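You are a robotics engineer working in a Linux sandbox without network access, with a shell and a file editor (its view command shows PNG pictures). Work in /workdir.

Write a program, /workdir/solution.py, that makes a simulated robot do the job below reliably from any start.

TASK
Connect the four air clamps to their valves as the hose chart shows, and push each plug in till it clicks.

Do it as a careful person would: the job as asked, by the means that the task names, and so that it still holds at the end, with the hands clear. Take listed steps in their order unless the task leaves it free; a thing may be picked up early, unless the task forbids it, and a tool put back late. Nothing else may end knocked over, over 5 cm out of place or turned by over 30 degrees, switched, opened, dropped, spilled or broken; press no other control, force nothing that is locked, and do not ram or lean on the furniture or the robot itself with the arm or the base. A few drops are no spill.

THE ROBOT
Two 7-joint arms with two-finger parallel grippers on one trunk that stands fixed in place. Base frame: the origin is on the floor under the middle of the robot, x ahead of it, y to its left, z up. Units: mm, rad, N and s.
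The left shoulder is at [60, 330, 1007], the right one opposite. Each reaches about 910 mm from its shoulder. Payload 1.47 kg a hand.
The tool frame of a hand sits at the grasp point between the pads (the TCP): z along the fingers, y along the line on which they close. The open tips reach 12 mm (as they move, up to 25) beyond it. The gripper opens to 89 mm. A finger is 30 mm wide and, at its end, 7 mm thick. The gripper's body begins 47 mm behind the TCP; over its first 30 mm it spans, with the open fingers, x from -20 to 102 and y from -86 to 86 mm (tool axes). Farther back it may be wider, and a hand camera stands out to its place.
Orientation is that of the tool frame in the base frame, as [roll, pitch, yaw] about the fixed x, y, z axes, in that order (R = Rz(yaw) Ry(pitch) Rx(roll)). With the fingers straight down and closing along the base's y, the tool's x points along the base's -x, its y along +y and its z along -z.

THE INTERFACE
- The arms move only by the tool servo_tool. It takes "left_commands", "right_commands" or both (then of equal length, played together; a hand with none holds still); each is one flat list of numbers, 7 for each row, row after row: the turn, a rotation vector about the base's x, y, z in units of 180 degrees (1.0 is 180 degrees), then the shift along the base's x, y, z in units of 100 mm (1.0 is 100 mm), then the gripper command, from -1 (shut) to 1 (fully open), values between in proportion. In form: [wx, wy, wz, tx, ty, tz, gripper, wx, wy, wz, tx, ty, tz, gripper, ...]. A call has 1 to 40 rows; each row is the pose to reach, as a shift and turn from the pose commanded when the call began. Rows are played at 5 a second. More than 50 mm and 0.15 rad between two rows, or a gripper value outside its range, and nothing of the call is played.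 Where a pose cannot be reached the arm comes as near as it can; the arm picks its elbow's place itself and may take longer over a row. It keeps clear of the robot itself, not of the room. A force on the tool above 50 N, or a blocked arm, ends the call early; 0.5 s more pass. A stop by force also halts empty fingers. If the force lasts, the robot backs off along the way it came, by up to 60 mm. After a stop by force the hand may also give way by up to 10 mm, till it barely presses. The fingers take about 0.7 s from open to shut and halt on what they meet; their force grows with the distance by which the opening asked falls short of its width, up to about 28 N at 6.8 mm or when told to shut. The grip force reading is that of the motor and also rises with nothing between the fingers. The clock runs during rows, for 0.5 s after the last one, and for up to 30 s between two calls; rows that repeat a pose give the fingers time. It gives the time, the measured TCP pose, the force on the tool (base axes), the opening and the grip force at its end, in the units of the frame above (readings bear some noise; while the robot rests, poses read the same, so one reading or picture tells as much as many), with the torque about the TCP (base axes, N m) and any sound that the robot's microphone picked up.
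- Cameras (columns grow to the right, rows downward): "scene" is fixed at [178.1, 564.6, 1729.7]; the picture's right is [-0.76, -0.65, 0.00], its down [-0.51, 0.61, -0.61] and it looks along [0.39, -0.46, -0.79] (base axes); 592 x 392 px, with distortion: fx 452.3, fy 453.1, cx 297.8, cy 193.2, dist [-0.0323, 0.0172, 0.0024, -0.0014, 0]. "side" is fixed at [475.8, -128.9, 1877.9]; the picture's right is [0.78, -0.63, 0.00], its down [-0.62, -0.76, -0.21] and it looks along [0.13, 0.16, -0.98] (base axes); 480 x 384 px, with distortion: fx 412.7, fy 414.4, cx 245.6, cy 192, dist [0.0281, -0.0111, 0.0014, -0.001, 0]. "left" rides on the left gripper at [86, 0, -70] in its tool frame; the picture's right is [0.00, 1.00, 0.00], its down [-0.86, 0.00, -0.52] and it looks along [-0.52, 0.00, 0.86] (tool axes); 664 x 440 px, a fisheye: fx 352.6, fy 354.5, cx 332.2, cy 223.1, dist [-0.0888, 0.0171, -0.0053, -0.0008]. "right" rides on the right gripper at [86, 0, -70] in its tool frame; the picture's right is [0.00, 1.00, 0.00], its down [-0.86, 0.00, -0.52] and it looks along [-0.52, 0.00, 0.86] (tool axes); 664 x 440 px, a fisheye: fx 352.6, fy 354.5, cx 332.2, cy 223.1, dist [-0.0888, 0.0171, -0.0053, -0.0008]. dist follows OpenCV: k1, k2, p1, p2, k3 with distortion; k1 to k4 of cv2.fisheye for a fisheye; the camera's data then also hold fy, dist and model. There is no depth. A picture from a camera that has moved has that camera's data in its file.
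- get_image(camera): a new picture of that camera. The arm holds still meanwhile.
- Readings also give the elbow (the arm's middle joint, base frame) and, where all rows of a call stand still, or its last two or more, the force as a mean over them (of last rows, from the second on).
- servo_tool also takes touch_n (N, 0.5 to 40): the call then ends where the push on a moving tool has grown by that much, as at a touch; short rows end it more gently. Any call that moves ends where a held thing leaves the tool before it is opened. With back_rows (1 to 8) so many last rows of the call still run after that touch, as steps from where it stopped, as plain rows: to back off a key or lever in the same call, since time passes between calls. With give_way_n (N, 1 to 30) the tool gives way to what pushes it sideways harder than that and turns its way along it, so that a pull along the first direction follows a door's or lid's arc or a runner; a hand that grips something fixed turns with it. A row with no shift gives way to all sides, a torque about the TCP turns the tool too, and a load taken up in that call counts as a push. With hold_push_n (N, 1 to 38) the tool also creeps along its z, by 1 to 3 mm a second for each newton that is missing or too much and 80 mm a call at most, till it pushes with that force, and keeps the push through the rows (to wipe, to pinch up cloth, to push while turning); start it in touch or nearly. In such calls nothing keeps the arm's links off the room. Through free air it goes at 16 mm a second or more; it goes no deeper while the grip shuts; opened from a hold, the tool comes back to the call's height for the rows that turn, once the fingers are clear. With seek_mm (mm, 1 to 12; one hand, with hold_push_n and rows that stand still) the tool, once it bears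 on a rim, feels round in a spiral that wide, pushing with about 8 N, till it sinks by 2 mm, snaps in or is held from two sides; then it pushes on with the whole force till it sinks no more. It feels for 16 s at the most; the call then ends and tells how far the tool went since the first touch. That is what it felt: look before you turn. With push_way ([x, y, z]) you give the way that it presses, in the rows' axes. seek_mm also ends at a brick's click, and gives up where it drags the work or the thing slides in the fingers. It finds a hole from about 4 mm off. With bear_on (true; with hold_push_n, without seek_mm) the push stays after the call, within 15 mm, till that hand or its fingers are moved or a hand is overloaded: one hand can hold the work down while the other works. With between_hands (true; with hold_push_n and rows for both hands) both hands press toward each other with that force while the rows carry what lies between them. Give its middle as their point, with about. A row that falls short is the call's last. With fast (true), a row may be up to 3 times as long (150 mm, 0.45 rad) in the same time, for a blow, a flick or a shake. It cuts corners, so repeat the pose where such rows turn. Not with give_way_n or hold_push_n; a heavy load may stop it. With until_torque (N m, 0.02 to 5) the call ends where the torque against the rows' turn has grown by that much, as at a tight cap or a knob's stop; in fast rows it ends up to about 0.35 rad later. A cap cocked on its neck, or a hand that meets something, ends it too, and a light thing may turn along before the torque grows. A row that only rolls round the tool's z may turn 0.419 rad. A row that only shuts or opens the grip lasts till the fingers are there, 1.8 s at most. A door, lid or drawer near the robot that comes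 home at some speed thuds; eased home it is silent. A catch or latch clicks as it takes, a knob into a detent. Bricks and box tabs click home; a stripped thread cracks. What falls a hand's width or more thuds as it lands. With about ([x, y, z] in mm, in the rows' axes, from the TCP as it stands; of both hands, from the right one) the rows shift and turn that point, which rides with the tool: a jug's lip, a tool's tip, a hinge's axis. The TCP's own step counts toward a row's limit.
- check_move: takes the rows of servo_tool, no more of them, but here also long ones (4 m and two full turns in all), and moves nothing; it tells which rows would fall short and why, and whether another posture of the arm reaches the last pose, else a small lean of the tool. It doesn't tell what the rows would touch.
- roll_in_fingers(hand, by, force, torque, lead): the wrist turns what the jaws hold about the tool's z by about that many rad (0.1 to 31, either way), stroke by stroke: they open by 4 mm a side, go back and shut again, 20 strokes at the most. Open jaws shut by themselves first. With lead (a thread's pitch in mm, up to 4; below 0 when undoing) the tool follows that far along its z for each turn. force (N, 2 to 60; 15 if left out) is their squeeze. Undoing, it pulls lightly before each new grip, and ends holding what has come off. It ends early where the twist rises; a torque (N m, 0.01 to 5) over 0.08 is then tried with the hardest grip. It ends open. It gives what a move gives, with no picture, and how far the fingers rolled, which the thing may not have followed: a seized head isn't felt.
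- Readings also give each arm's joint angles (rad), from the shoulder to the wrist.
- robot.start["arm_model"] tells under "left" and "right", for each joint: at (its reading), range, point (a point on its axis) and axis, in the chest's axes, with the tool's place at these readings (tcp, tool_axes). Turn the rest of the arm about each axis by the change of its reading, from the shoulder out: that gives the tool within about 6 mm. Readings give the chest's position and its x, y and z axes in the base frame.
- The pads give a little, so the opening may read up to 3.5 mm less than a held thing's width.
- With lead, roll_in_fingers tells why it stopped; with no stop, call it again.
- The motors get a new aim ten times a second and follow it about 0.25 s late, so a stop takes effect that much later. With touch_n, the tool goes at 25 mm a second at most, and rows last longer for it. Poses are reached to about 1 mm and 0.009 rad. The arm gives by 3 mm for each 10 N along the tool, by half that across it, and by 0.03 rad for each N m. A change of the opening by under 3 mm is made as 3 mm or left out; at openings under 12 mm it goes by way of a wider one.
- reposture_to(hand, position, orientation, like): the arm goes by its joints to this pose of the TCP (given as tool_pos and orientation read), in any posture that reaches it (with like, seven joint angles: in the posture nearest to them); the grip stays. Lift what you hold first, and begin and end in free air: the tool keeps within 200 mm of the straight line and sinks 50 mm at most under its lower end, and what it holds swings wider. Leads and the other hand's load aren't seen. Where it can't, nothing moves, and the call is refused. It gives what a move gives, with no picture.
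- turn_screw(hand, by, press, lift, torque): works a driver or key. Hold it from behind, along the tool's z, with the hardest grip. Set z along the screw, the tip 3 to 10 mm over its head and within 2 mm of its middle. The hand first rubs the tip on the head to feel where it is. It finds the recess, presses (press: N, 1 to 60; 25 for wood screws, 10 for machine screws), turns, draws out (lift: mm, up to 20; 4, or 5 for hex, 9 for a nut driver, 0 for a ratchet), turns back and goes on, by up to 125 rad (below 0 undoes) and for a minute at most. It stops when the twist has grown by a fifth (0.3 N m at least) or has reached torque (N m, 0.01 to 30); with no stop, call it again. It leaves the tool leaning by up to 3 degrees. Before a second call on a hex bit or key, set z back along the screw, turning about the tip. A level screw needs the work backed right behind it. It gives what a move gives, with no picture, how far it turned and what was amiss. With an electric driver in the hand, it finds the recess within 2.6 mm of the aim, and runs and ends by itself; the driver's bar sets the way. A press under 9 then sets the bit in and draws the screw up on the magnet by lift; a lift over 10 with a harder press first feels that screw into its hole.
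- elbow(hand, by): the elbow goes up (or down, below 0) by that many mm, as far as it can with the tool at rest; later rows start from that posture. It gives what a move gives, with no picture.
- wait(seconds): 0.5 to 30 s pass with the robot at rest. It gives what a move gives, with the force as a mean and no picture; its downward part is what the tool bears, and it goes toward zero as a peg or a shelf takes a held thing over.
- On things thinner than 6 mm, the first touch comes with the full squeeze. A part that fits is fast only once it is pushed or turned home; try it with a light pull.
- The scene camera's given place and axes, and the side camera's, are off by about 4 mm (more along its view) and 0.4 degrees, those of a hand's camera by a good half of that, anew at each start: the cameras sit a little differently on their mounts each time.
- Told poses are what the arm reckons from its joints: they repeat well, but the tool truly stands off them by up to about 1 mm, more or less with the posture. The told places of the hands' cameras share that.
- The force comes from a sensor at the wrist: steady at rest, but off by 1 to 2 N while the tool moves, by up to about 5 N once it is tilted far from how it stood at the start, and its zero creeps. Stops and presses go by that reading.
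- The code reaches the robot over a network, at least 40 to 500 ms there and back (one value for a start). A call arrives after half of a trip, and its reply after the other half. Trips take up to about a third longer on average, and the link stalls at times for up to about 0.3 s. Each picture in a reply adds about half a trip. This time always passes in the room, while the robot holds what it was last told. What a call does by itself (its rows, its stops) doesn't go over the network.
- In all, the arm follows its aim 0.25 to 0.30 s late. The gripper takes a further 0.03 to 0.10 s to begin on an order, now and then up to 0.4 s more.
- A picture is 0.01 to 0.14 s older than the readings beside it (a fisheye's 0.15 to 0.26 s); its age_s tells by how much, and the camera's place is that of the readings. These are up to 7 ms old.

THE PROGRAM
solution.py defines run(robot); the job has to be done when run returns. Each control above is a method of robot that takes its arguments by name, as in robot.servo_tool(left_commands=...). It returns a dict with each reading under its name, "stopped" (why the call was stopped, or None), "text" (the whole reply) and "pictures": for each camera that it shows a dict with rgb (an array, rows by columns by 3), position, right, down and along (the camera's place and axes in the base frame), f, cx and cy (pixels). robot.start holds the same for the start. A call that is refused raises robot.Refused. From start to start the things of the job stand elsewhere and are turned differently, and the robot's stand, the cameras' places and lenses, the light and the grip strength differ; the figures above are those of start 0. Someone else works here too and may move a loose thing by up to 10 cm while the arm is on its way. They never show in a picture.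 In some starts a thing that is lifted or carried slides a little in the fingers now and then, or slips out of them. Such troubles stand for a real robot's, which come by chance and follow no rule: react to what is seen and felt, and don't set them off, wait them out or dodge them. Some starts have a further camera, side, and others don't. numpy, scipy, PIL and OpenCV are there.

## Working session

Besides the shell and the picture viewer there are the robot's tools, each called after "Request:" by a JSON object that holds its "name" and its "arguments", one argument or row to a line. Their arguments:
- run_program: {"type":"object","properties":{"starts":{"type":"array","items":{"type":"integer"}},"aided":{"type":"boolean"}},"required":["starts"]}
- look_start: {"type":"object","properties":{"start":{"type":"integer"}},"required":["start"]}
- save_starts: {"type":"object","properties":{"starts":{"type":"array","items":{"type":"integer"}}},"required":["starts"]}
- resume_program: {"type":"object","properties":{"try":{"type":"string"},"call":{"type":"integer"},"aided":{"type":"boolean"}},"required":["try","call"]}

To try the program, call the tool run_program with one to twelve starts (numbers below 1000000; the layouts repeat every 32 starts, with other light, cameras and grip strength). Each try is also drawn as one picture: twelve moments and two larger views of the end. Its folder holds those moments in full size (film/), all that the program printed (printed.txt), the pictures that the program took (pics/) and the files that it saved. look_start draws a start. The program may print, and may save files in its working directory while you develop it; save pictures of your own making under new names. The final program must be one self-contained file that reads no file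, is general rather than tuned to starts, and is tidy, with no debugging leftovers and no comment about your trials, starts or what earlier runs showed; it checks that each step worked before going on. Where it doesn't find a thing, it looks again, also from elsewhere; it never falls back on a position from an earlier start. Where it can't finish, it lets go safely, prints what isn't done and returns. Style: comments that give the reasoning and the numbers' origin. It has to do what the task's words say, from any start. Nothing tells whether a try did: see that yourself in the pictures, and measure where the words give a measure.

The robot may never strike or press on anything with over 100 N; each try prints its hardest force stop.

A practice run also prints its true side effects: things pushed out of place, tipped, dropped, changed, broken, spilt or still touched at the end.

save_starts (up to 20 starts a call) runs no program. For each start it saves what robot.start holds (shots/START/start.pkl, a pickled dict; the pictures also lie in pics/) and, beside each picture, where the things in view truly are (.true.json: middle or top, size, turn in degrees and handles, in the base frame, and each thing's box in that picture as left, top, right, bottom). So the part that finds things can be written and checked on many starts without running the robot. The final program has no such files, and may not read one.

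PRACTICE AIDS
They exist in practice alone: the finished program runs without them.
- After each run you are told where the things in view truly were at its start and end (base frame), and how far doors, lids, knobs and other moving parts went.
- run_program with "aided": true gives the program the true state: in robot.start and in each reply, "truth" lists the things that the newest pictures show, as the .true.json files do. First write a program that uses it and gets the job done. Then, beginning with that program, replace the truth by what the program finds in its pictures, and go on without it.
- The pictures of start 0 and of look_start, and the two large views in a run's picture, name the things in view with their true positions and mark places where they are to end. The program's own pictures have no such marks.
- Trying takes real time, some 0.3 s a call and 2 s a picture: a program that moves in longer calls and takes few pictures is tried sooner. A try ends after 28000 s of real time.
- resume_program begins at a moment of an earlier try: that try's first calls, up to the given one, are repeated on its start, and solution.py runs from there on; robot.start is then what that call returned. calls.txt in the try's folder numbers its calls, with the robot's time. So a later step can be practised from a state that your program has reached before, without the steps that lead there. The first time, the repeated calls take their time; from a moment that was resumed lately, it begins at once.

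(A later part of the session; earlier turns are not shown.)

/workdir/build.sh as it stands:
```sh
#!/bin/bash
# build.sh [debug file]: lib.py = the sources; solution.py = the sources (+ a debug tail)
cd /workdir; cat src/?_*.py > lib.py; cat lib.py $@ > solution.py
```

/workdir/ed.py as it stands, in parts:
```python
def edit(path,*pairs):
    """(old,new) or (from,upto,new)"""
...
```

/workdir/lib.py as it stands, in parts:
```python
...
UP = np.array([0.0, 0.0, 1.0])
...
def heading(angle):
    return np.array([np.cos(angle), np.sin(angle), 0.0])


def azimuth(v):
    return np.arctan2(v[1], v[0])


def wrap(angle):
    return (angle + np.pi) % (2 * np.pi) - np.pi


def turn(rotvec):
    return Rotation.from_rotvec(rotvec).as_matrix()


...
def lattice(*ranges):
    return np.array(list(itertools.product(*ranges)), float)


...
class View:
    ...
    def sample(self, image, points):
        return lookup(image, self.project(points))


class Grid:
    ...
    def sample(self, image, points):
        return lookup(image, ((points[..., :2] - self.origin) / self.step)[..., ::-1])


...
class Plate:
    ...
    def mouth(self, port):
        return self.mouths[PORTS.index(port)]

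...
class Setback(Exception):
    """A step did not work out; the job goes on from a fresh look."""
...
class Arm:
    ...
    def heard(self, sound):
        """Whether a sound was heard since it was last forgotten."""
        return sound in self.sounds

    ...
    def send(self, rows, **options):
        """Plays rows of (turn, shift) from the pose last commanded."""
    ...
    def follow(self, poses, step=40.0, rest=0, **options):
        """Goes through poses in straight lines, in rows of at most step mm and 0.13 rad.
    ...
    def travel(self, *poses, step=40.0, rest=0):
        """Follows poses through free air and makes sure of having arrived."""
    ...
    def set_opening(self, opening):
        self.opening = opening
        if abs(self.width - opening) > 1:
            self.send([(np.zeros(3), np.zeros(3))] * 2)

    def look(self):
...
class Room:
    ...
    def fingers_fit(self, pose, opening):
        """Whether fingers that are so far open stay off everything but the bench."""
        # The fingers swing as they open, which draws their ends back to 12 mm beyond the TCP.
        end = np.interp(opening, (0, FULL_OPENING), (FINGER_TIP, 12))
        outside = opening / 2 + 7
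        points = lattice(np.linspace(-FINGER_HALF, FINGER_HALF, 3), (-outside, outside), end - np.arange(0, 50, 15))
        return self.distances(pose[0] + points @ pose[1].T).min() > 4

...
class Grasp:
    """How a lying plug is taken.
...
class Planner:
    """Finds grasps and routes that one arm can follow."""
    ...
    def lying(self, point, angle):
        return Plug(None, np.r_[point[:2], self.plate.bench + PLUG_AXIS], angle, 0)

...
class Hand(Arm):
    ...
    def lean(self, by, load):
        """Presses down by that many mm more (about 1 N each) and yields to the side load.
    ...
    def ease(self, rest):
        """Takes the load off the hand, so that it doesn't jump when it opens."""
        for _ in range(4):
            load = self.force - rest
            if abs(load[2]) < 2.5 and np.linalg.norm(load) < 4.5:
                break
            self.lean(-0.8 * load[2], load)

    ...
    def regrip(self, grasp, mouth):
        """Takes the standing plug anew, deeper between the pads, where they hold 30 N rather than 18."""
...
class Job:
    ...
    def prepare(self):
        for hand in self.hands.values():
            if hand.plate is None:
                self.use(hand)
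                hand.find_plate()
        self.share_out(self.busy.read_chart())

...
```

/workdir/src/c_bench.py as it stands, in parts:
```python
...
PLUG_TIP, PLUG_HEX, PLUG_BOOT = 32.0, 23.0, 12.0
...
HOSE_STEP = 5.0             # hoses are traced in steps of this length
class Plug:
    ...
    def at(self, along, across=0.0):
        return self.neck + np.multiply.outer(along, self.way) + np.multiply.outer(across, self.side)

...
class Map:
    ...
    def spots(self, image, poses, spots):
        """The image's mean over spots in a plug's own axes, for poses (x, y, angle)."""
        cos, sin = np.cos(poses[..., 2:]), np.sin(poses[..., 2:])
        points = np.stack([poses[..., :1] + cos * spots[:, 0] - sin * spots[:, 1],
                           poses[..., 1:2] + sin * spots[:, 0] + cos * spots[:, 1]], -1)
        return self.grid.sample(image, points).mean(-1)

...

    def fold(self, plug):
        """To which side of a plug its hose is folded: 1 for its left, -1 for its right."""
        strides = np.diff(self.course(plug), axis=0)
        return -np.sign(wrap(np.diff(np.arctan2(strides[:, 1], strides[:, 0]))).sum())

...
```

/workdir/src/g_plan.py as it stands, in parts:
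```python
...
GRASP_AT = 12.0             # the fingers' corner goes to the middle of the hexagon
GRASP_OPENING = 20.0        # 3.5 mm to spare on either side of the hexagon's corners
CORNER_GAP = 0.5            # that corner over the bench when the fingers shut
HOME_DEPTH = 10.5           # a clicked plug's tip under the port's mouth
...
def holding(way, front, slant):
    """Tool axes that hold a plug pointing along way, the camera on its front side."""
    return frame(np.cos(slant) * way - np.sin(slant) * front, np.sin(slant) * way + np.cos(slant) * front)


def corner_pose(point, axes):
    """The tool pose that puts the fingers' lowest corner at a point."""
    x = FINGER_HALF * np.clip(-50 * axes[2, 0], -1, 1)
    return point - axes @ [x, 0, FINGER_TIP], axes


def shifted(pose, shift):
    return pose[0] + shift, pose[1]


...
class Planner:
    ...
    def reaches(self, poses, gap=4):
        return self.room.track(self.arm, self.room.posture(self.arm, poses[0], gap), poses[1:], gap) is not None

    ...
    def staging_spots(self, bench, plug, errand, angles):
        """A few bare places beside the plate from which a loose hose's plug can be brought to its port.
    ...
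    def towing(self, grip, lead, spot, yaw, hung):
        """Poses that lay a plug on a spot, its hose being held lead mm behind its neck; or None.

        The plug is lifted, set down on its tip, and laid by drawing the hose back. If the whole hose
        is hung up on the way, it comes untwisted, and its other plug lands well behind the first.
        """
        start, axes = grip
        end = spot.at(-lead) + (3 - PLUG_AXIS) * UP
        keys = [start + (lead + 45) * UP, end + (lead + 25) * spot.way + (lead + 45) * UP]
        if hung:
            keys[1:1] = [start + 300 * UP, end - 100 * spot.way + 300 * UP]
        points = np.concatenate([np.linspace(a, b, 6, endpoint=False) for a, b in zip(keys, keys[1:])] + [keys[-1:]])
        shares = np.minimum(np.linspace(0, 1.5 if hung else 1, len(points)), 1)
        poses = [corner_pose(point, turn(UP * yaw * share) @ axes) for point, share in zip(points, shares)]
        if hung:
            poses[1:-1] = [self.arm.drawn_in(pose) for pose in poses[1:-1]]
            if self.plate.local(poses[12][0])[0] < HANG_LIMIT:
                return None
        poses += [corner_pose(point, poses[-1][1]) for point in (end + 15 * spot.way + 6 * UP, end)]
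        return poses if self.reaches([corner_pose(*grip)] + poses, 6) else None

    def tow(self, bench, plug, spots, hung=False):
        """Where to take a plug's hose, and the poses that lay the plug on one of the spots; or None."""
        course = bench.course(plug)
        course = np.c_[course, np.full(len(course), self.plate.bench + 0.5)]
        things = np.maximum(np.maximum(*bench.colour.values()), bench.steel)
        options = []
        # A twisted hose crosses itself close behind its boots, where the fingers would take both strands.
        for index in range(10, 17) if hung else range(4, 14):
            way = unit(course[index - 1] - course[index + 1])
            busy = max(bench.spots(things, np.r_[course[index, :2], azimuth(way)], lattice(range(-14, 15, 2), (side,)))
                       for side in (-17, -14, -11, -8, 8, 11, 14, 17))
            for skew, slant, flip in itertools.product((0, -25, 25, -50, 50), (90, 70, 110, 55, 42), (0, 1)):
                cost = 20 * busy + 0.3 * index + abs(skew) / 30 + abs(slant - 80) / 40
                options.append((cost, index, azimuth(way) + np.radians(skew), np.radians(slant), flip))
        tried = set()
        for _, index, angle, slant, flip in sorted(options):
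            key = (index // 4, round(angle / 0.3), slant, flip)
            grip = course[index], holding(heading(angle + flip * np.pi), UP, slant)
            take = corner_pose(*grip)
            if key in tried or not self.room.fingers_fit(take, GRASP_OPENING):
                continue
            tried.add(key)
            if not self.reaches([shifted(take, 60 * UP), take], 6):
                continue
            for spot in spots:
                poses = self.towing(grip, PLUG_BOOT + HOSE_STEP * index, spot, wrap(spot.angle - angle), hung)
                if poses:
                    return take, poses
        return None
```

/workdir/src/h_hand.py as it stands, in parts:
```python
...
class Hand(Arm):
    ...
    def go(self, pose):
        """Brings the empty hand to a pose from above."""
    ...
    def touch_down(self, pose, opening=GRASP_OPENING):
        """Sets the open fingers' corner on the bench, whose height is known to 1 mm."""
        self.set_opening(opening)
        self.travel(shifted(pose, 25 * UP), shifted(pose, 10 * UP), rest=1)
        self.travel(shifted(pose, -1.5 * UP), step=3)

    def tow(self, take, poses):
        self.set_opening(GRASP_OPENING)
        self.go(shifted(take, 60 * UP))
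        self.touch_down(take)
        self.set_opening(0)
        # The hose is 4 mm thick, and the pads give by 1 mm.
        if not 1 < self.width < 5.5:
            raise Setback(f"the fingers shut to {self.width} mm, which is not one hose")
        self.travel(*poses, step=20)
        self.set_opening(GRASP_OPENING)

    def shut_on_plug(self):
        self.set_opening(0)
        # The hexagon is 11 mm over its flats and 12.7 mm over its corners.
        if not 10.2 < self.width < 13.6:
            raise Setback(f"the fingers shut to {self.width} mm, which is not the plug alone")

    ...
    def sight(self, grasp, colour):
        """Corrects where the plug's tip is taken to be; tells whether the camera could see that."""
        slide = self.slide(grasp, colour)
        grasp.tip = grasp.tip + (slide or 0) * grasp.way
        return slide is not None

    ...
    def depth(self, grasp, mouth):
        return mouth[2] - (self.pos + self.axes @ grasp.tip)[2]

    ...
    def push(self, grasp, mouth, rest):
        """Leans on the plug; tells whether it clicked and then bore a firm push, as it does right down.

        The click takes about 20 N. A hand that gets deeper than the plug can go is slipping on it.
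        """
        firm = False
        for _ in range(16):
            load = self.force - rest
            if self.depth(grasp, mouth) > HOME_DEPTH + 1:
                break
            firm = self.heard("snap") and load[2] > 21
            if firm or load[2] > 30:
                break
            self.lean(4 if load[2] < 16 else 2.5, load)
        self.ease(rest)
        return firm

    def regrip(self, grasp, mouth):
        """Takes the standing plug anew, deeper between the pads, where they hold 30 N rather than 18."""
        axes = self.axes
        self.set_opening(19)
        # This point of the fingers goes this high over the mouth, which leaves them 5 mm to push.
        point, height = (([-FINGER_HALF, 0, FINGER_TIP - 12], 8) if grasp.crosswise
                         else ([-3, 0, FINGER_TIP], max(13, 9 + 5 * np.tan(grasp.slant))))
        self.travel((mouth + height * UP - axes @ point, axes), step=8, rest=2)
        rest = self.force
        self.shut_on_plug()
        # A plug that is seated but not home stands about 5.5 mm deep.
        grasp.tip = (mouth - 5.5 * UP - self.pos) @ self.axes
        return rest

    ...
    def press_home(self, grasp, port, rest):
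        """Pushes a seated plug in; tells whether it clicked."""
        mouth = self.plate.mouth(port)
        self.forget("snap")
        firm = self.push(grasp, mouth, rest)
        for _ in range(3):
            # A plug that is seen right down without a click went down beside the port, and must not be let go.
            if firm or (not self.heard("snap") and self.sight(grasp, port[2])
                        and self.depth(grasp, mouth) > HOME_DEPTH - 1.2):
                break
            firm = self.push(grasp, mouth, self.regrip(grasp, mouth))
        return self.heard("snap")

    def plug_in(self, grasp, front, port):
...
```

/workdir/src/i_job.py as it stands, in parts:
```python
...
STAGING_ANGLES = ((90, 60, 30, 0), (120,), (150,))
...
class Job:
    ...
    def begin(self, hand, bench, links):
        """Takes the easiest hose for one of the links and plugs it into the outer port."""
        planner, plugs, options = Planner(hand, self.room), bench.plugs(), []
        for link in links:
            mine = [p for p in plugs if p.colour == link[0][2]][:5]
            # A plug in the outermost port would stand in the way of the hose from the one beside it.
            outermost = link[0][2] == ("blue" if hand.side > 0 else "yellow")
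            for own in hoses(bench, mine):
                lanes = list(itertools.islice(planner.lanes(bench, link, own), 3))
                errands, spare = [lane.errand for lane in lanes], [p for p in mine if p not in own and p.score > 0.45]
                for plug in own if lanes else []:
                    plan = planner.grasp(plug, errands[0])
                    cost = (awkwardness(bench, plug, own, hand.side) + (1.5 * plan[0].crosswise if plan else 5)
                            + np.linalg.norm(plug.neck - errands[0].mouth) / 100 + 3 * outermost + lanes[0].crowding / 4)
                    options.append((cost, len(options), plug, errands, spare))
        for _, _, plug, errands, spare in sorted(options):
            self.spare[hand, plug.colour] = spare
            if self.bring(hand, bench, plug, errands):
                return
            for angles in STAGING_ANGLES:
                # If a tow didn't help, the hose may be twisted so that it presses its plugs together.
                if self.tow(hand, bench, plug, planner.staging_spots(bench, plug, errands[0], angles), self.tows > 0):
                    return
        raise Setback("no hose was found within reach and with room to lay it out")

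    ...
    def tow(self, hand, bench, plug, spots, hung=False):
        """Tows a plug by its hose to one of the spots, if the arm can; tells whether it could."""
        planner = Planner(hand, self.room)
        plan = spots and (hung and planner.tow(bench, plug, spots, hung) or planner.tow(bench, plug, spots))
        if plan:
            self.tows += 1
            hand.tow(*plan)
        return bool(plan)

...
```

Request:
{"name": "resume_program", "arguments": {
  "try": "036_start134",
  "call": 953,
  "aided": true
}}

```text
start 134: the program ran to its end; ended at 1397 s after 83 calls; force stops 1, the hardest at 50 N; side effects: none; picture: runs/037_start134/film.png
truly, at the start (base frame, mm): blue hose middle [580.0, 416.0, 743.0]; blue hose plug middle [607.0, 312.0, 746.0], turned 94.0 degrees; blue hose plug middle [569.0, 309.0, 746.0], turned 94.0 degrees; yellow hose middle [614.0, -338.0, 744.0]; yellow hose plug middle [598.0, -235.0, 746.0], turned -166.0 degrees; yellow hose plug middle [562.0, -242.0, 746.0], turned 175.0 degrees; blue hose middle [674.0, -369.0, 745.0]; blue hose plug middle [688.0, -261.0, 746.0], turned -46.0 degrees; blue hose plug middle [666.0, -268.0, 746.0], turned -88.0 degrees; yellow hose middle [698.0, 351.0, 743.0]; yellow hose plug middle [694.0, 244.0, 746.0], turned 77.0 degrees; yellow hose plug middle [657.0, 253.0, 746.0], turned 77.0 degrees; blue hose middle [865.0, 275.0, 743.0]; blue hose plug middle [849.0, 169.0, 746.0], turned 141.0 degrees; blue hose plug middle [814.0, 181.0, 746.0], turned 145.0 degrees; yellow hose middle [713.0, -356.0, 744.0]
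truly, at the end (base frame, mm): blue hose middle [702.0, 97.0, 818.0]; blue hose plug middle [625.0, 168.0, 806.0], turned -150.0 degrees; blue hose plug middle [712.0, 8.0, 806.0], turned 126.0 degrees; yellow hose middle [709.0, -44.0, 817.0]; yellow hose plug middle [625.0, -108.0, 806.0], turned -24.0 degrees; yellow hose plug middle [712.0, 52.0, 806.0], turned 25.0 degrees; blue hose middle [638.0, 16.0, 815.0]; blue hose plug middle [712.0, 88.0, 806.0], turned 45.0 degrees; blue hose plug middle [624.0, -72.0, 807.0], turned 138.0 degrees; yellow hose middle [696.0, 55.0, 828.0]; yellow hose plug middle [625.0, 132.0, 806.0], turned -179.0 degrees; yellow hose plug middle [712.0, -28.0, 806.0], turned 124.0 degrees; blue hose middle [713.0, 220.0, 773.0]; blue hose plug middle [713.0, 168.0, 808.0], turned -173.0 degrees; blue hose plug middle [623.0, 326.0, 746.0], turned -153.0 degrees; yellow hose middle [713.0, -356.0, 744.0]
held [696.3 156.1 813.2] [ 0.9 -0.2 22.5] 12.7 [([711.0, 167.0, 808.0], 4, -154.0, [785.0, 830.0])] 
eased [696.4 156.2 813.4] [ 3.1 -1.5  0.3] 12.7 [([711.0, 167.0, 807.0], 3, -154.0, [785.0, 830.0])] 
regripped [697.2 157.  824.6] [0.1 0.1 0. ] 12.7 [([711.0, 167.0, 808.0], 3, -154.0, [785.0, 830.0])] 
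pushed [697.7 157.  815.1] [ 0.2  0.7 34.1] 12.5 [([712.0, 168.0, 806.0], 1, -163.0, [784.0, 828.0])] 
eased [697.8 157.  815.3] [ 3.1 -1.2  1.6] 12.5 [([712.0, 168.0, 806.0], 1, -164.0, [784.0, 828.0])] 
pull [697.7 157.  815.3] [ 2.5 -1.5  0.2] 12.5 [([712.0, 168.0, 806.0], 1, -164.0, [784.0, 828.0])] 
pull [697.8 157.1 815.4] [ 0.9 -2.7  0.2] 12.5 [([712.0, 168.0, 806.0], 1, -164.0, [784.0, 828.0])] 
pull [697.9 157.2 815.5] [-2.3 -1.3 -3.5] 12.5 [([712.0, 168.0, 806.0], 1, -164.0, [784.0, 828.0])] 
pull [697.8 157.3 816.8] [-2.1 -1.6 -6. ] 12.0 [([712.0, 168.0, 808.0], 1, -164.0, [786.0, 830.0])] 
pull [698.3 156.7 825.4] [-0.3 -0.5  0. ] 11.5 [([714.0, 169.0, 816.0], 4, -172.0, [794.0, 838.0])] pop
push [698.8 157.6 823.2] [1.2 1.2 3.1] 11.5 [([714.0, 168.0, 815.0], 4, -172.0, [792.0, 837.0])] pop
push [698.9 157.6 822.3] [-0.6  1.8  6.3] 11.5 [([714.0, 168.0, 814.0], 4, -172.0, [791.0, 836.0])] pop
push [699.  157.7 821.8] [1.8 1.  8.2] 11.5 [([714.0, 168.0, 813.0], 4, -172.0, [791.0, 835.0])] pop
push [698.8 157.7 820.6] [ 0.1  1.4 11.4] 11.5 [([713.0, 168.0, 812.0], 4, -172.0, [790.0, 834.0])] pop
push [698.8 157.7 820.2] [ 0.1  1.1 14.3] 11.5 [([713.0, 168.0, 811.0], 4, -172.0, [789.0, 834.0])] pop
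push [698.7 157.9 819.7] [ 0.7  0.9 16.3] 11.5 [([713.0, 168.0, 811.0], 4, -172.0, [789.0, 833.0])] pop
push [698.6 157.9 819.2] [ 0.4  1.2 19.6] 11.5 [([713.0, 168.0, 811.0], 4, -172.0, [788.0, 833.0])] pop
push [698.9 157.7 818.9] [ 1.   1.1 21.8] 11.5 [([713.0, 168.0, 810.0], 4, -172.0, [788.0, 832.0])] pop
push [698.6 157.3 816.2] [ 0.3  1.4 22.8] 11.3 [([713.0, 168.0, 808.0], 4, -173.0, [785.0, 830.0])] popsnap
push [698.6 157.3 816.2] [-0.1  1.6 26.7] 11.3 [([713.0, 168.0, 808.0], 4, -173.0, [785.0, 830.0])] popsnap
open [696.9 158.3 815.2] [-0.1 -0.7  0.1] 22.3 [([713.0, 168.0, 808.0], 4, -173.0, [785.0, 830.0])] popsnap
not done, no plug in: clamp 2 blue, clamp 2 yellow, clamp 3 blue, clamp 3 yellow, valve 1 blue, valve 1 yellow, valve 4 blue, valve 4 yellow
end t=1397 real=184 calls=83
```

```bash
cd /workdir && sed -n '/PRINT regripped/,/PRINT pushed/p' runs/037_start134/log.txt | sed -E 's/ q \[[^]]*\]//' | cut -c1-110; cat > exp4.py <<'E'

def _work(j):
    j.prepare(); h = j.hands['left']; h.opening = 0; h.gains = 1
    port = ('valve', 0, 'blue'); m = h.plate.mouth(port); rest = np.array([0, 1.2, -0.1])
    def tz(tag):
        h.look(); T = _S['truth']; T = T['things'] if isinstance(T, dict) else T
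        t = [t for t in T if 'plug' in t['name'] and np.hypot(*(t['centre'] - m)[:2]) < 6][0]
        print(tag, h.pos, h.force - rest, h.width, t['centre'], t['tilt'], h.sounds); h.sounds = ''; return t['centre'][2]
    def wiggle(r):
        h.send([(np.zeros(3), r * heading(a)) for a in np.arange(9) * np.pi / 4] + [(np.zeros(3), np.zeros(3))])
    def press(f):
        for _ in range(14):
            if (h.force - rest)[2] > f: break
            h.lean(3, h.force - rest)
    g = Grasp(Planner(h, j.room).lying(m, 0), h.plate.bench, np.radians(40))
    tz('held'); wiggle(1); tz('w1'); wiggle(1.6); tz('w1.6'); h.ease(rest)
    for a in (0, 2, 4, 1, 3, 5):
        rest = h.regrip(g, m)
        h.travel((h.pos + 9 * UP, h.axes), step=3)
        axes = turn(heading(a) * 0.05) @ h.axes
        h.travel((h.pos, axes), step=3)
        for _ in range(20):
            if h.heard('snap') and (h.force - rest)[2] > 21 or h.pos[2] < 808: break
            h.lean(3, h.force - rest)
        z = tz('pushed %d' % a)
        if z > 807:
            wiggle(1); z = tz('  w1')
        if z > 807:
            wiggle(1.6); z = tz('  w1.6')
        h.ease(rest)
        if z > 807:
            rest = h.regrip(g, m); press(22); z = tz('  rg'); wiggle(1.3); tz('  rg w'); h.ease(rest)
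        h.set_opening(19); h.travel((h.pos, turn(heading(a) * -0.05) @ h.axes))
Job.work = _work
E
./build.sh debug_tail.py res.py exp4.py
```

```text
1329.6 #11 PRINT regripped [697.2 157.  824.6] [0.1 0.1 0. ] 12.7 [([711.0, 167.0, 808.0], 3, -154.0, [785.0, 
1330.8 #12     servo 2 [697.1 157.  824.5] F [-0.3  1.4  3.5] w 12.7   
1331.9 #13     servo 2 [697.1 156.9 824.4] F [-2.3  2.1  7.8] w 12.7   
1333.0 #14     servo 2 [697.1 156.8 824.3] F [ 0.1  1.7 10.2] w 12.7   
1334.0 #15     servo 2 [697.  156.5 823.7] F [ 0.5  2.  12.9] w 12.7   
1335.1 #16     servo 2 [697.1 156.3 823.6] F [ 0.6  1.5 15.9] w 12.7   
1336.2 #17     servo 2 [697.8 157.2 822.1] F [ 1.5  2.1 17.6] w 12.7   
1337.2 #18     servo 2 [697.8 157.3 821.3] F [ 1.8  1.8 19.7] w 12.5   
1338.3 #19     servo 2 [697.7 157.3 819.8] F [ 0.7  2.1 21.3] w 12.5   
1339.4 #20     servo 2 [697.5 157.2 818.5] F [ 1.1  2.4 24. ] w 12.5   
1340.5 #21     servo 2 [697.5 157.1 817.7] F [ 2.   2.2 25.3] w 12.5   
1341.5 #22     servo 2 [697.7 157.2 816.1] F [ 0.5  2.6 27.9] w 12.5   
1342.6 #23     servo 2 [697.8 157.  815.3] F [ 1.   1.7 29.2] w 12.5   
1343.6 #24     servo 2 [697.7 157.  815.1] F [ 0.3  2.1 33.9] w 12.5   
1344.8 #26 PRINT pushed [697.7 157.  815.1] [ 0.2  0.7 34.1] 12.5 [([712.0, 168.0, 806.0], 1, -163.0, [784.0, 
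```

Request:
{"name": "resume_program", "arguments": {
  "try": "036_start134",
  "call": 953,
  "aided": true
}}

```text
start 134: the program ran to its end; ended at 1346 s after 20 calls; force stops 0; side effects: none; picture: runs/038_start134/film.png
truly, at the start (base frame, mm): blue hose middle [580.0, 416.0, 743.0]; blue hose plug middle [607.0, 312.0, 746.0], turned 94.0 degrees; blue hose plug middle [569.0, 309.0, 746.0], turned 94.0 degrees; yellow hose middle [614.0, -338.0, 744.0]; yellow hose plug middle [598.0, -235.0, 746.0], turned -166.0 degrees; yellow hose plug middle [562.0, -242.0, 746.0], turned 175.0 degrees; blue hose middle [674.0, -369.0, 745.0]; blue hose plug middle [688.0, -261.0, 746.0], turned -46.0 degrees; blue hose plug middle [666.0, -268.0, 746.0], turned -88.0 degrees; yellow hose middle [698.0, 351.0, 743.0]; yellow hose plug middle [694.0, 244.0, 746.0], turned 77.0 degrees; yellow hose plug middle [657.0, 253.0, 746.0], turned 77.0 degrees; blue hose middle [865.0, 275.0, 743.0]; blue hose plug middle [849.0, 169.0, 746.0], turned 141.0 degrees; blue hose plug middle [814.0, 181.0, 746.0], turned 145.0 degrees; yellow hose middle [713.0, -356.0, 744.0]
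truly, at the end (base frame, mm): blue hose middle [702.0, 97.0, 818.0]; blue hose plug middle [625.0, 168.0, 806.0], turned -150.0 degrees; blue hose plug middle [712.0, 8.0, 806.0], turned 126.0 degrees; yellow hose middle [710.0, -44.0, 817.0]; yellow hose plug middle [625.0, -108.0, 806.0], turned -24.0 degrees; yellow hose plug middle [712.0, 52.0, 806.0], turned 25.0 degrees; blue hose middle [638.0, 16.0, 815.0]; blue hose plug middle [712.0, 88.0, 806.0], turned 45.0 degrees; blue hose plug middle [624.0, -72.0, 807.0], turned 138.0 degrees; yellow hose middle [696.0, 54.0, 828.0]; yellow hose plug middle [624.0, 132.0, 806.0], turned -179.0 degrees; yellow hose plug middle [712.0, -28.0, 806.0], turned 124.0 degrees; blue hose middle [711.0, 221.0, 774.0]; blue hose plug middle [711.0, 167.0, 808.0], turned -156.0 degrees; blue hose plug middle [623.0, 326.0, 746.0], turned -154.0 degrees; yellow hose middle [713.0, -356.0, 744.0]
held [696.3 156.1 813.2] [ 0.9 -0.2 22.6] 12.7 [711.0, 167.0, 808.0] 4 
w1 [696.3 156.1 813.2] [ 1.1 -0.3 22.5] 12.7 [711.0, 167.0, 807.0] 4 
w1.6 [696.3 156.1 813.2] [ 0.9 -0.5 22.4] 12.7 [711.0, 167.0, 807.0] 4 
giving up: the left arm fell short of a pose (None)
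not done, no plug in: clamp 2 blue, clamp 2 yellow, clamp 3 blue, clamp 3 yellow, valve 1 blue, valve 1 yellow, valve 4 blue, valve 4 yellow
end t=1346 real=41 calls=20
```

```bash
cd /workdir && cat > exp4.py <<'E'

def _work(j):
    j.prepare(); h = j.hands['left']; h.opening = 0; h.gains = 1
    port = ('valve', 0, 'blue'); m = h.plate.mouth(port); rest = np.array([0, 1.2, -0.1])
    def tz(tag):
        h.look(); T = _S['truth']; T = T['things'] if isinstance(T, dict) else T
        t = [t for t in T if 'plug' in t['name'] and np.hypot(*(t['centre'] - m)[:2]) < 6][0]
        print(tag, h.pos, h.force - rest, h.width, t['centre'], t['tilt'], t['yaw'], h.sounds); h.sounds = ''; return t['foot_top_z'][1] > 829.5
    def about(spins): h.send([(s, (turn(s) - np.eye(3)) @ (h.pos - m)) for s in spins])
    def twist(a): about([UP * a * k for k in (.5, 1, 1, .3, -.3, -1, -1, -.5, 0)])
    def rock(a): about([heading(b) * a for b in np.arange(13) * np.pi / 6] + [np.zeros(3)])
    def press(f):
        for _ in range(14):
            if (h.force - rest)[2] > f: break
            h.lean(3, h.force - rest)
    g = Grasp(Planner(h, j.room).lying(m, 0), h.plate.bench, np.radians(40))
    def cure():
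        for name, f, a in (('twist', twist, .12), ('rock', rock, .05), ('rock', rock, .08)):
            f(a)
            if not tz('   %s %.2f' % (name, a)): return
    tz('held'); cure(); h.ease(rest); a0 = h.axes
    for a in (0, 2, 4, 1, 3, 5):
        rest = h.regrip(g, m); p = h.pos
        h.follow([(p + 14 * UP, h.axes)], step=3)
        h.follow([(p + 14 * UP, turn(heading(a) * 0.06) @ a0)], step=3); h.follow([(p + 10 * UP, h.axes)], step=3)
        for _ in range(20):
            if h.heard('snap') and (h.force - rest)[2] > 21 or h.pos[2] < 812: break
            h.lean(3, h.force - rest)
        if tz('pushed %d' % a): cure()
        h.ease(rest); h.set_opening(19); h.follow([(h.pos, a0)])
Job.work = _work
E
./build.sh debug_tail.py res.py exp4.py
```

```text
(no output)
```

Request:
{"name": "resume_program", "arguments": {
  "try": "036_start134",
  "call": 953,
  "aided": true
}}

```text
start 134: the program ran to its end; ended at 1354 s after 30 calls; force stops 0; side effects: blue hose a is still touched; blue hose is still touched; yellow hose is still touched; picture: runs/039_start134/film.png
truly, at the start (base frame, mm): blue hose middle [580.0, 416.0, 743.0]; blue hose plug middle [607.0, 312.0, 746.0], turned 94.0 degrees; blue hose plug middle [569.0, 309.0, 746.0], turned 94.0 degrees; yellow hose middle [614.0, -338.0, 744.0]; yellow hose plug middle [598.0, -235.0, 746.0], turned -166.0 degrees; yellow hose plug middle [562.0, -242.0, 746.0], turned 175.0 degrees; blue hose middle [674.0, -369.0, 745.0]; blue hose plug middle [688.0, -261.0, 746.0], turned -46.0 degrees; blue hose plug middle [666.0, -268.0, 746.0], turned -88.0 degrees; yellow hose middle [698.0, 351.0, 743.0]; yellow hose plug middle [694.0, 244.0, 746.0],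 turned 77.0 degrees; yellow hose plug middle [657.0, 253.0, 746.0], turned 77.0 degrees; blue hose middle [865.0, 275.0, 743.0]; blue hose plug middle [849.0, 169.0, 746.0], turned 141.0 degrees; blue hose plug middle [814.0, 181.0, 746.0], turned 145.0 degrees; yellow hose middle [713.0, -356.0, 744.0]
truly, at the end (base frame, mm): blue hose middle [701.0, 97.0, 815.0]; blue hose plug middle [624.0, 168.0, 807.0], turned -150.0 degrees; blue hose plug middle [712.0, 8.0, 806.0], turned 126.0 degrees; yellow hose middle [709.0, -44.0, 817.0]; yellow hose plug middle [625.0, -108.0, 806.0], turned -24.0 degrees; yellow hose plug middle [712.0, 52.0, 806.0], turned 25.0 degrees; blue hose middle [639.0, 15.0, 815.0]; blue hose plug middle [712.0, 88.0, 806.0], turned 45.0 degrees; blue hose plug middle [624.0, -72.0, 807.0], turned 138.0 degrees; yellow hose middle [694.0, 52.0, 824.0]; yellow hose plug middle [624.0, 132.0, 806.0], turned -179.0 degrees; yellow hose plug middle [712.0, -28.0, 806.0], turned 124.0 degrees; blue hose middle [712.0, 214.0, 780.0]; blue hose plug middle [707.0, 163.0, 812.0], turned -180.0 degrees; blue hose plug middle [625.0, 321.0, 746.0], turned -150.0 degrees; yellow hose middle [713.0, -356.0, 744.0]
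held [696.3 156.1 813.2] [ 0.9 -0.2 22.6] 12.7 [711.0, 167.0, 808.0] 4 -154.0 
   twist 0.12 [694.9 155.6 812.5] [-2.  -0.8 23.4] 12.5 [711.0, 167.0, 807.0] 6 -161.0 
78, in run
    job.work()
    ~~~~~~~~^^
  File "solution.py", line 1826, in _work
    if tz('pushed %d' % a): cure()
       ~~^^^^^^^^^^^^^^^^^
  File "solution.py", line 1804, in tz
    t = [t for t in T if 'plug' in t['name'] and np.hypot(*(t['centre'] - m)[:2]) < 6][0]
        ~~~~~~~~~~~~~~~~~~~~~~~~~~~~~~~~~~~~~~~~~~~~~~~~~~~~~~~~~~~~~~~~~~~~~~~~~~~~~~^^^
IndexError: list index out of range

end t=1354 real=59 calls=30
```

```bash
cd /workdir && cat > /tmp/e.py <<'E'
from ed import edit
edit('src/h_hand.py',
('''        firm = self.push(grasp, mouth, rest)
        for _ in range(3):''','''        return self.heard("snap")
''','''        self.push(grasp, mouth, rest)
        # In the first hold the fingers can meet the collar just after the click, so the last push is from a new one.
        for _ in range(3):
            # A plug that is seen right down without a click went down beside the port, and must not be let go.
            if not self.heard("snap") and self.sight(grasp, port[2]) and self.depth(grasp, mouth) > HOME_DEPTH - 1.2:
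                break
            if self.push(grasp, mouth, self.regrip(grasp, mouth)):
                break
'''),
("load[2] > 21\n","load[2] > 22\n"),
("which leaves them 5 mm to push.","which leaves them 8 mm to the collar."),
('''    def tow(self, take, poses):''','''    def shut_on_plug''','''    def tow(self, take, poses, by_plug):
        self.set_opening(GRASP_OPENING)
        self.go(shifted(take, 60 * UP))
        self.touch_down(take)
        (self.shut_on_plug if by_plug else self.shut_on_hose)()
        self.travel(*poses, step=20)
        self.set_opening(GRASP_OPENING)

    def shut_on_hose(self):
        self.set_opening(0)
        # The hose is 4 mm thick, and the pads give by 1 mm.
        if not 1 < self.width < 5.5:
            raise Setback(f"the fingers shut to {self.width} mm, which is not one hose")

'''))
edit('src/g_plan.py',
('''        """Poses that lay a plug on a spot, its hose being held lead mm behind its neck; or None.
''','''        """Poses that lay a plug on a spot, the fingers being lead mm behind its neck; or None.
'''),
('''        keys = [start + (lead + 45) * UP, end + (lead + 25) * spot.way + (lead + 45) * UP]
''','''        lift = (max(lead, 30) + 45) * UP
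        keys = [start + lift, end + (lead + 25) * spot.way + lift]
'''),
('''    def tow(self, bench, plug, spots, hung=False):''',None,'''    def holds(self, bench, plug, hung):
        """Ways to hold a plug's hose, or else the plug itself, best first: lead, point, heading and tool axes."""
        course = bench.course(plug)
        # A twisted hose, which is what gets hung up, crosses itself close behind its boots: that would be two strands.
        places = [(0.3 * index + 10 * (hung and index < 10), PLUG_BOOT + HOSE_STEP * index, course[index],
                   azimuth(course[index - 1] - course[index + 1]), (0, -25, 25, -50, 50)) for index in range(4, 17)]
        places.append((6, -GRASP_AT, plug.at(GRASP_AT)[:2], plug.angle, (0,)))
        things = np.maximum(np.maximum(*bench.colour.values()), bench.steel)
        options = []
        for cost, lead, point, angle, skews in places:
            cost += 20 * max(bench.spots(things, np.r_[point, angle], lattice(range(-14, 15, 2), (side,)))
                             for side in (-17, -14, -11, -8, 8, 11, 14, 17))
            options += [(cost + abs(skew) / 30 + abs(slant - 80) / 40, lead, *point, angle + np.radians(skew), slant, flip)
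                        for skew, slant, flip in itertools.product(skews, (90, 70, 110, 55, 42), (0, np.pi))]
        tried = set()
        for _, lead, x, y, angle, slant, flip in sorted(options):
            point, axes = np.array([x, y, self.plate.bench + CORNER_GAP]), holding(heading(angle + flip), UP, np.radians(slant))
            # Holds that differ by less than 20 mm and 0.3 rad would fare alike.
            key = (lead // 20, round(angle / 0.3), slant, flip)
            if key not in tried and self.room.fingers_fit(corner_pose(point, axes), GRASP_OPENING):
                tried.add(key)
                yield lead, point, angle, axes

    def tow(self, bench, plug, spots, hung):
        """A pose to take hold in, the poses that lay a plug on one of the spots, and whether the plug is held; or None."""
        for lead, point, angle, axes in self.holds(bench, plug, hung):
            take = corner_pose(point, axes)
            for spot in spots if self.reaches([shifted(take, 60 * UP), take], 6) else []:
                poses = self.towing((point, axes), lead, spot, wrap(spot.angle - angle), hung)
                if poses:
                    return take, poses, lead < 0
        return None
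'''))
edit('src/i_job.py',
('''            for angles in STAGING_ANGLES:
                # If a tow didn't help, the hose may be twisted so that it presses its plugs together.
                if self.tow(hand, bench, plug, planner.staging_spots(bench, plug, errands[0], angles), self.tows > 0):
''','''            # A hose on the plate has to be lifted off it. And if a tow didn't help, the hose may be
            # twisted so that it presses its plugs together.
            hung = self.tows > 0 or bench.leads_onto_plate(plug)
            for angles in STAGING_ANGLES:
                if self.tow(hand, bench, plug, planner.staging_spots(bench, plug, errands[0], angles), hung):
'''),
("planner.tow(bench, plug, spots, hung) or planner.tow(bench, plug, spots))","planner.tow(bench, plug, spots, True) or planner.tow(bench, plug, spots, False))"),
('"""Tows a plug by its hose to one','"""Tows a plug to one'))
edit('src/c_bench.py',
('''    def fold(self, plug):''','''    def leads_onto_plate(self, plug):
        return self.grid.sample(np.float32(self.on_plate), self.course(plug)).max() > 0.5

    def fold(self, plug):'''))
E
cat ed.py; PYTHONPATH=. python3 /tmp/e.py && ./build.sh debug_tail.py && python3 -c "import lib"; cat t31.py
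```

```text
def edit(path,*pairs):
    """(old,new) or (from,upto,new)"""
    s=open(path).read()
    for p in pairs:
        if len(p)==2:
            assert p[0] in s,(path,p[0]); s=s.replace(p[0],p[1])
        else:
            a=s.index(p[0]); b=s.index(p[1],a) if p[1] else len(s); s=s[:a]+p[2]+s[b:]
    open(path,'w').write(s)
# which hose begin() chooses at logged surveys
import sys,pickle,time
from rr import *
class R: start=pickle.load(open('shots/1/start.pkl','rb'))
P={'%s%d%s'%(p[0][0].upper(),p[1]+1,p[2][0]):p for p in PORTS}
def f(v): return '%s(%.0f,%.0f,%.0f)'%(v.colour[0],*v.neck[:2],np.degrees(v.angle))
for a in sys.argv[1:]:
    run,c,*t=a.split(':'); j=Job(R); j.tows=len(t); M=survey(run,int(c)); j.room.plate=M.plate; j.room.bench=741
    l=[l for l in open(f'runs/{run}/log.txt') if f'#{c} > begin' in l][0]; h=j.hands['left' if ' l ' in l else 'right']; h.plate=M.plate
    links=[(P[x],P[y]) for x,y in re.findall(r'([CV]\d[by]) ([CV]\d[by])',l)]
    def pick(g): raise Setback('pick %s'%f(g.found))
    def tow(take,poses): raise Setback('tow %s %s'%(take[0].round(),[p[0].round() for p in poses[6::6]]))
    h.pick=pick; h.tow=tow; t0=time.time()
    try: j.begin(h,M,links)
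    except Setback as e: print(a,e,'%.1fs'%(time.time()-t0))
```

```bash
cd /workdir && ls && wc -l src/* && cat build.sh && cat t31.py && cat mkres.py
```

```text
base.py
build.sh
dbg.py
debug_tail.py
ed.py
exp1.py
exp2.py
exp3.py
exp4.py
fl.py
geo.py
kin.py
lg.py
lg.sh
lib.py
log.txt
mkres.py
mm.py
mont.py
old
pics
pv.py
res.py
rr.py
runs
shots
show.sh
solution.py
sp.py
src
start0
t1.py
t10.py
t11.py
t12.py
t13.py
t14.py
t15.py
t16.py
t17.py
t18.py
t19.py
t2.py
t20.py
t21.py
t22.py
t23.py
t24.py
t25.py
t26.py
t27.py
t28.py
t29.py
t3.py
t30.py
t31.py
t32.py
t33.py
t34.py
t35.py
t36.py
t37.py
t4.py
t5.py
t6.py
t7.py
t8.py
t9.py
tt.py
up.py
v
  127 src/a_geo.py
  121 src/b_plate.py
  220 src/c_bench.py
   81 src/d_chart.py
  179 src/e_arm.py
   64 src/f_room.py
  294 src/g_plan.py
  350 src/h_hand.py
  258 src/i_job.py
 1694 total
#!/bin/bash
# build.sh [debug file]: lib.py = the sources; solution.py = the sources (+ a debug tail)
cd /workdir; cat src/?_*.py > lib.py; cat lib.py $@ > solution.py
# which hose begin() chooses at logged surveys
import sys,pickle,time
from rr import *
class R: start=pickle.load(open('shots/1/start.pkl','rb'))
P={'%s%d%s'%(p[0][0].upper(),p[1]+1,p[2][0]):p for p in PORTS}
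def f(v): return '%s(%.0f,%.0f,%.0f)'%(v.colour[0],*v.neck[:2],np.degrees(v.angle))
for a in sys.argv[1:]:
    run,c,*t=a.split(':'); j=Job(R); j.tows=len(t); M=survey(run,int(c)); j.room.plate=M.plate; j.room.bench=741
    l=[l for l in open(f'runs/{run}/log.txt') if f'#{c} > begin' in l][0]; h=j.hands['left' if ' l ' in l else 'right']; h.plate=M.plate
    links=[(P[x],P[y]) for x,y in re.findall(r'([CV]\d[by]) ([CV]\d[by])',l)]
    def pick(g): raise Setback('pick %s'%f(g.found))
    def tow(take,poses): raise Setback('tow %s %s'%(take[0].round(),[p[0].round() for p in poses[6::6]]))
    h.pick=pick; h.tow=tow; t0=time.time()
    try: j.begin(h,M,links)
    except Setback as e: print(a,e,'%.1fs'%(time.time()-t0))
# mkres.py RUN CALL NSTEPS : writes res.py, a tail that takes up a run's state at a call
import sys,re,pickle
from rr import *
run,call,n=sys.argv[1],int(sys.argv[2]),int(sys.argv[3])
cal={h:calib(run,h) for h in ('left','right')}
V=[View(load(f),cal['right'][1]) for f in files(run) if 'right' in f]; ch=find_chart(V[4],cal['right'][0])
filled=set(); last=None; P={'%s%d%s'%(p[0][0].upper(),p[1]+1,p[2][0]):p for p in PORTS}
for l in open(f'runs/{run}/log.txt'):
    m=re.match(r' *[\d.]+ #(\d+) (.*)',l)
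    if not m or int(m[1])>call: continue
    r=m[2]
    if r.startswith('errand'): last=P[r.split()[1]]
    if 'press_home' in r and r.endswith('True'): filled.add(last)
    if r.startswith('> unplug'): filled.discard(P[re.findall(r'[CV]\d[by]',r)[-1]] if re.findall(r'[CV]\d[by]',r) else last)
st=pickle.load(open('shots/%d/start.pkl'%(int(run.split('start')[1])%32),'rb'))
keep={k:st[k] for k in ('arm_model','chest axes','chest position')}
keep=json.loads(json.dumps(keep,default=lambda a:a.tolist()))
open('res.py','w').write(f'''

def _prep(j):
    for n, (pose, m) in {({h:(np.r_[p.centre,azimuth(p.axes[:,0])].tolist(),m.tolist()) for h,(p,m) in cal.items()})}.items():
        h = j.hands[n]; h.plate = j.room.plate = Plate(pose); h.mount = np.array(m); j.room.bench = h.plate.bench
        for c in COLOURS: j.spare[h, c] = []
    j.room.chart = Chart([0] * 5); j.room.chart.centre = np.array({ch.centre.tolist()}); j.room.chart.axes = np.array({ch.axes.tolist()})
    j.room.filled = {filled or 'set()'}; j.share_out([1, 3, 0, 2])
    j.busy = min(j.hands.values(), key=lambda h: -h.pos[0])
Job.prepare = _prep
_st = Job.step; _N = [0]
def _step(j):
    _N[0] += 1
    if _N[0] > {n}: raise KeyError('enough')
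    _st(j)
Job.step = _step
_r2 = _run
def _run(robot):
    robot.start = dict({keep}, **robot.start)
    try: _r2(robot)
    except KeyError as e:
        if e.args[0] != 'enough': raise
''')
print(len(filled))
```

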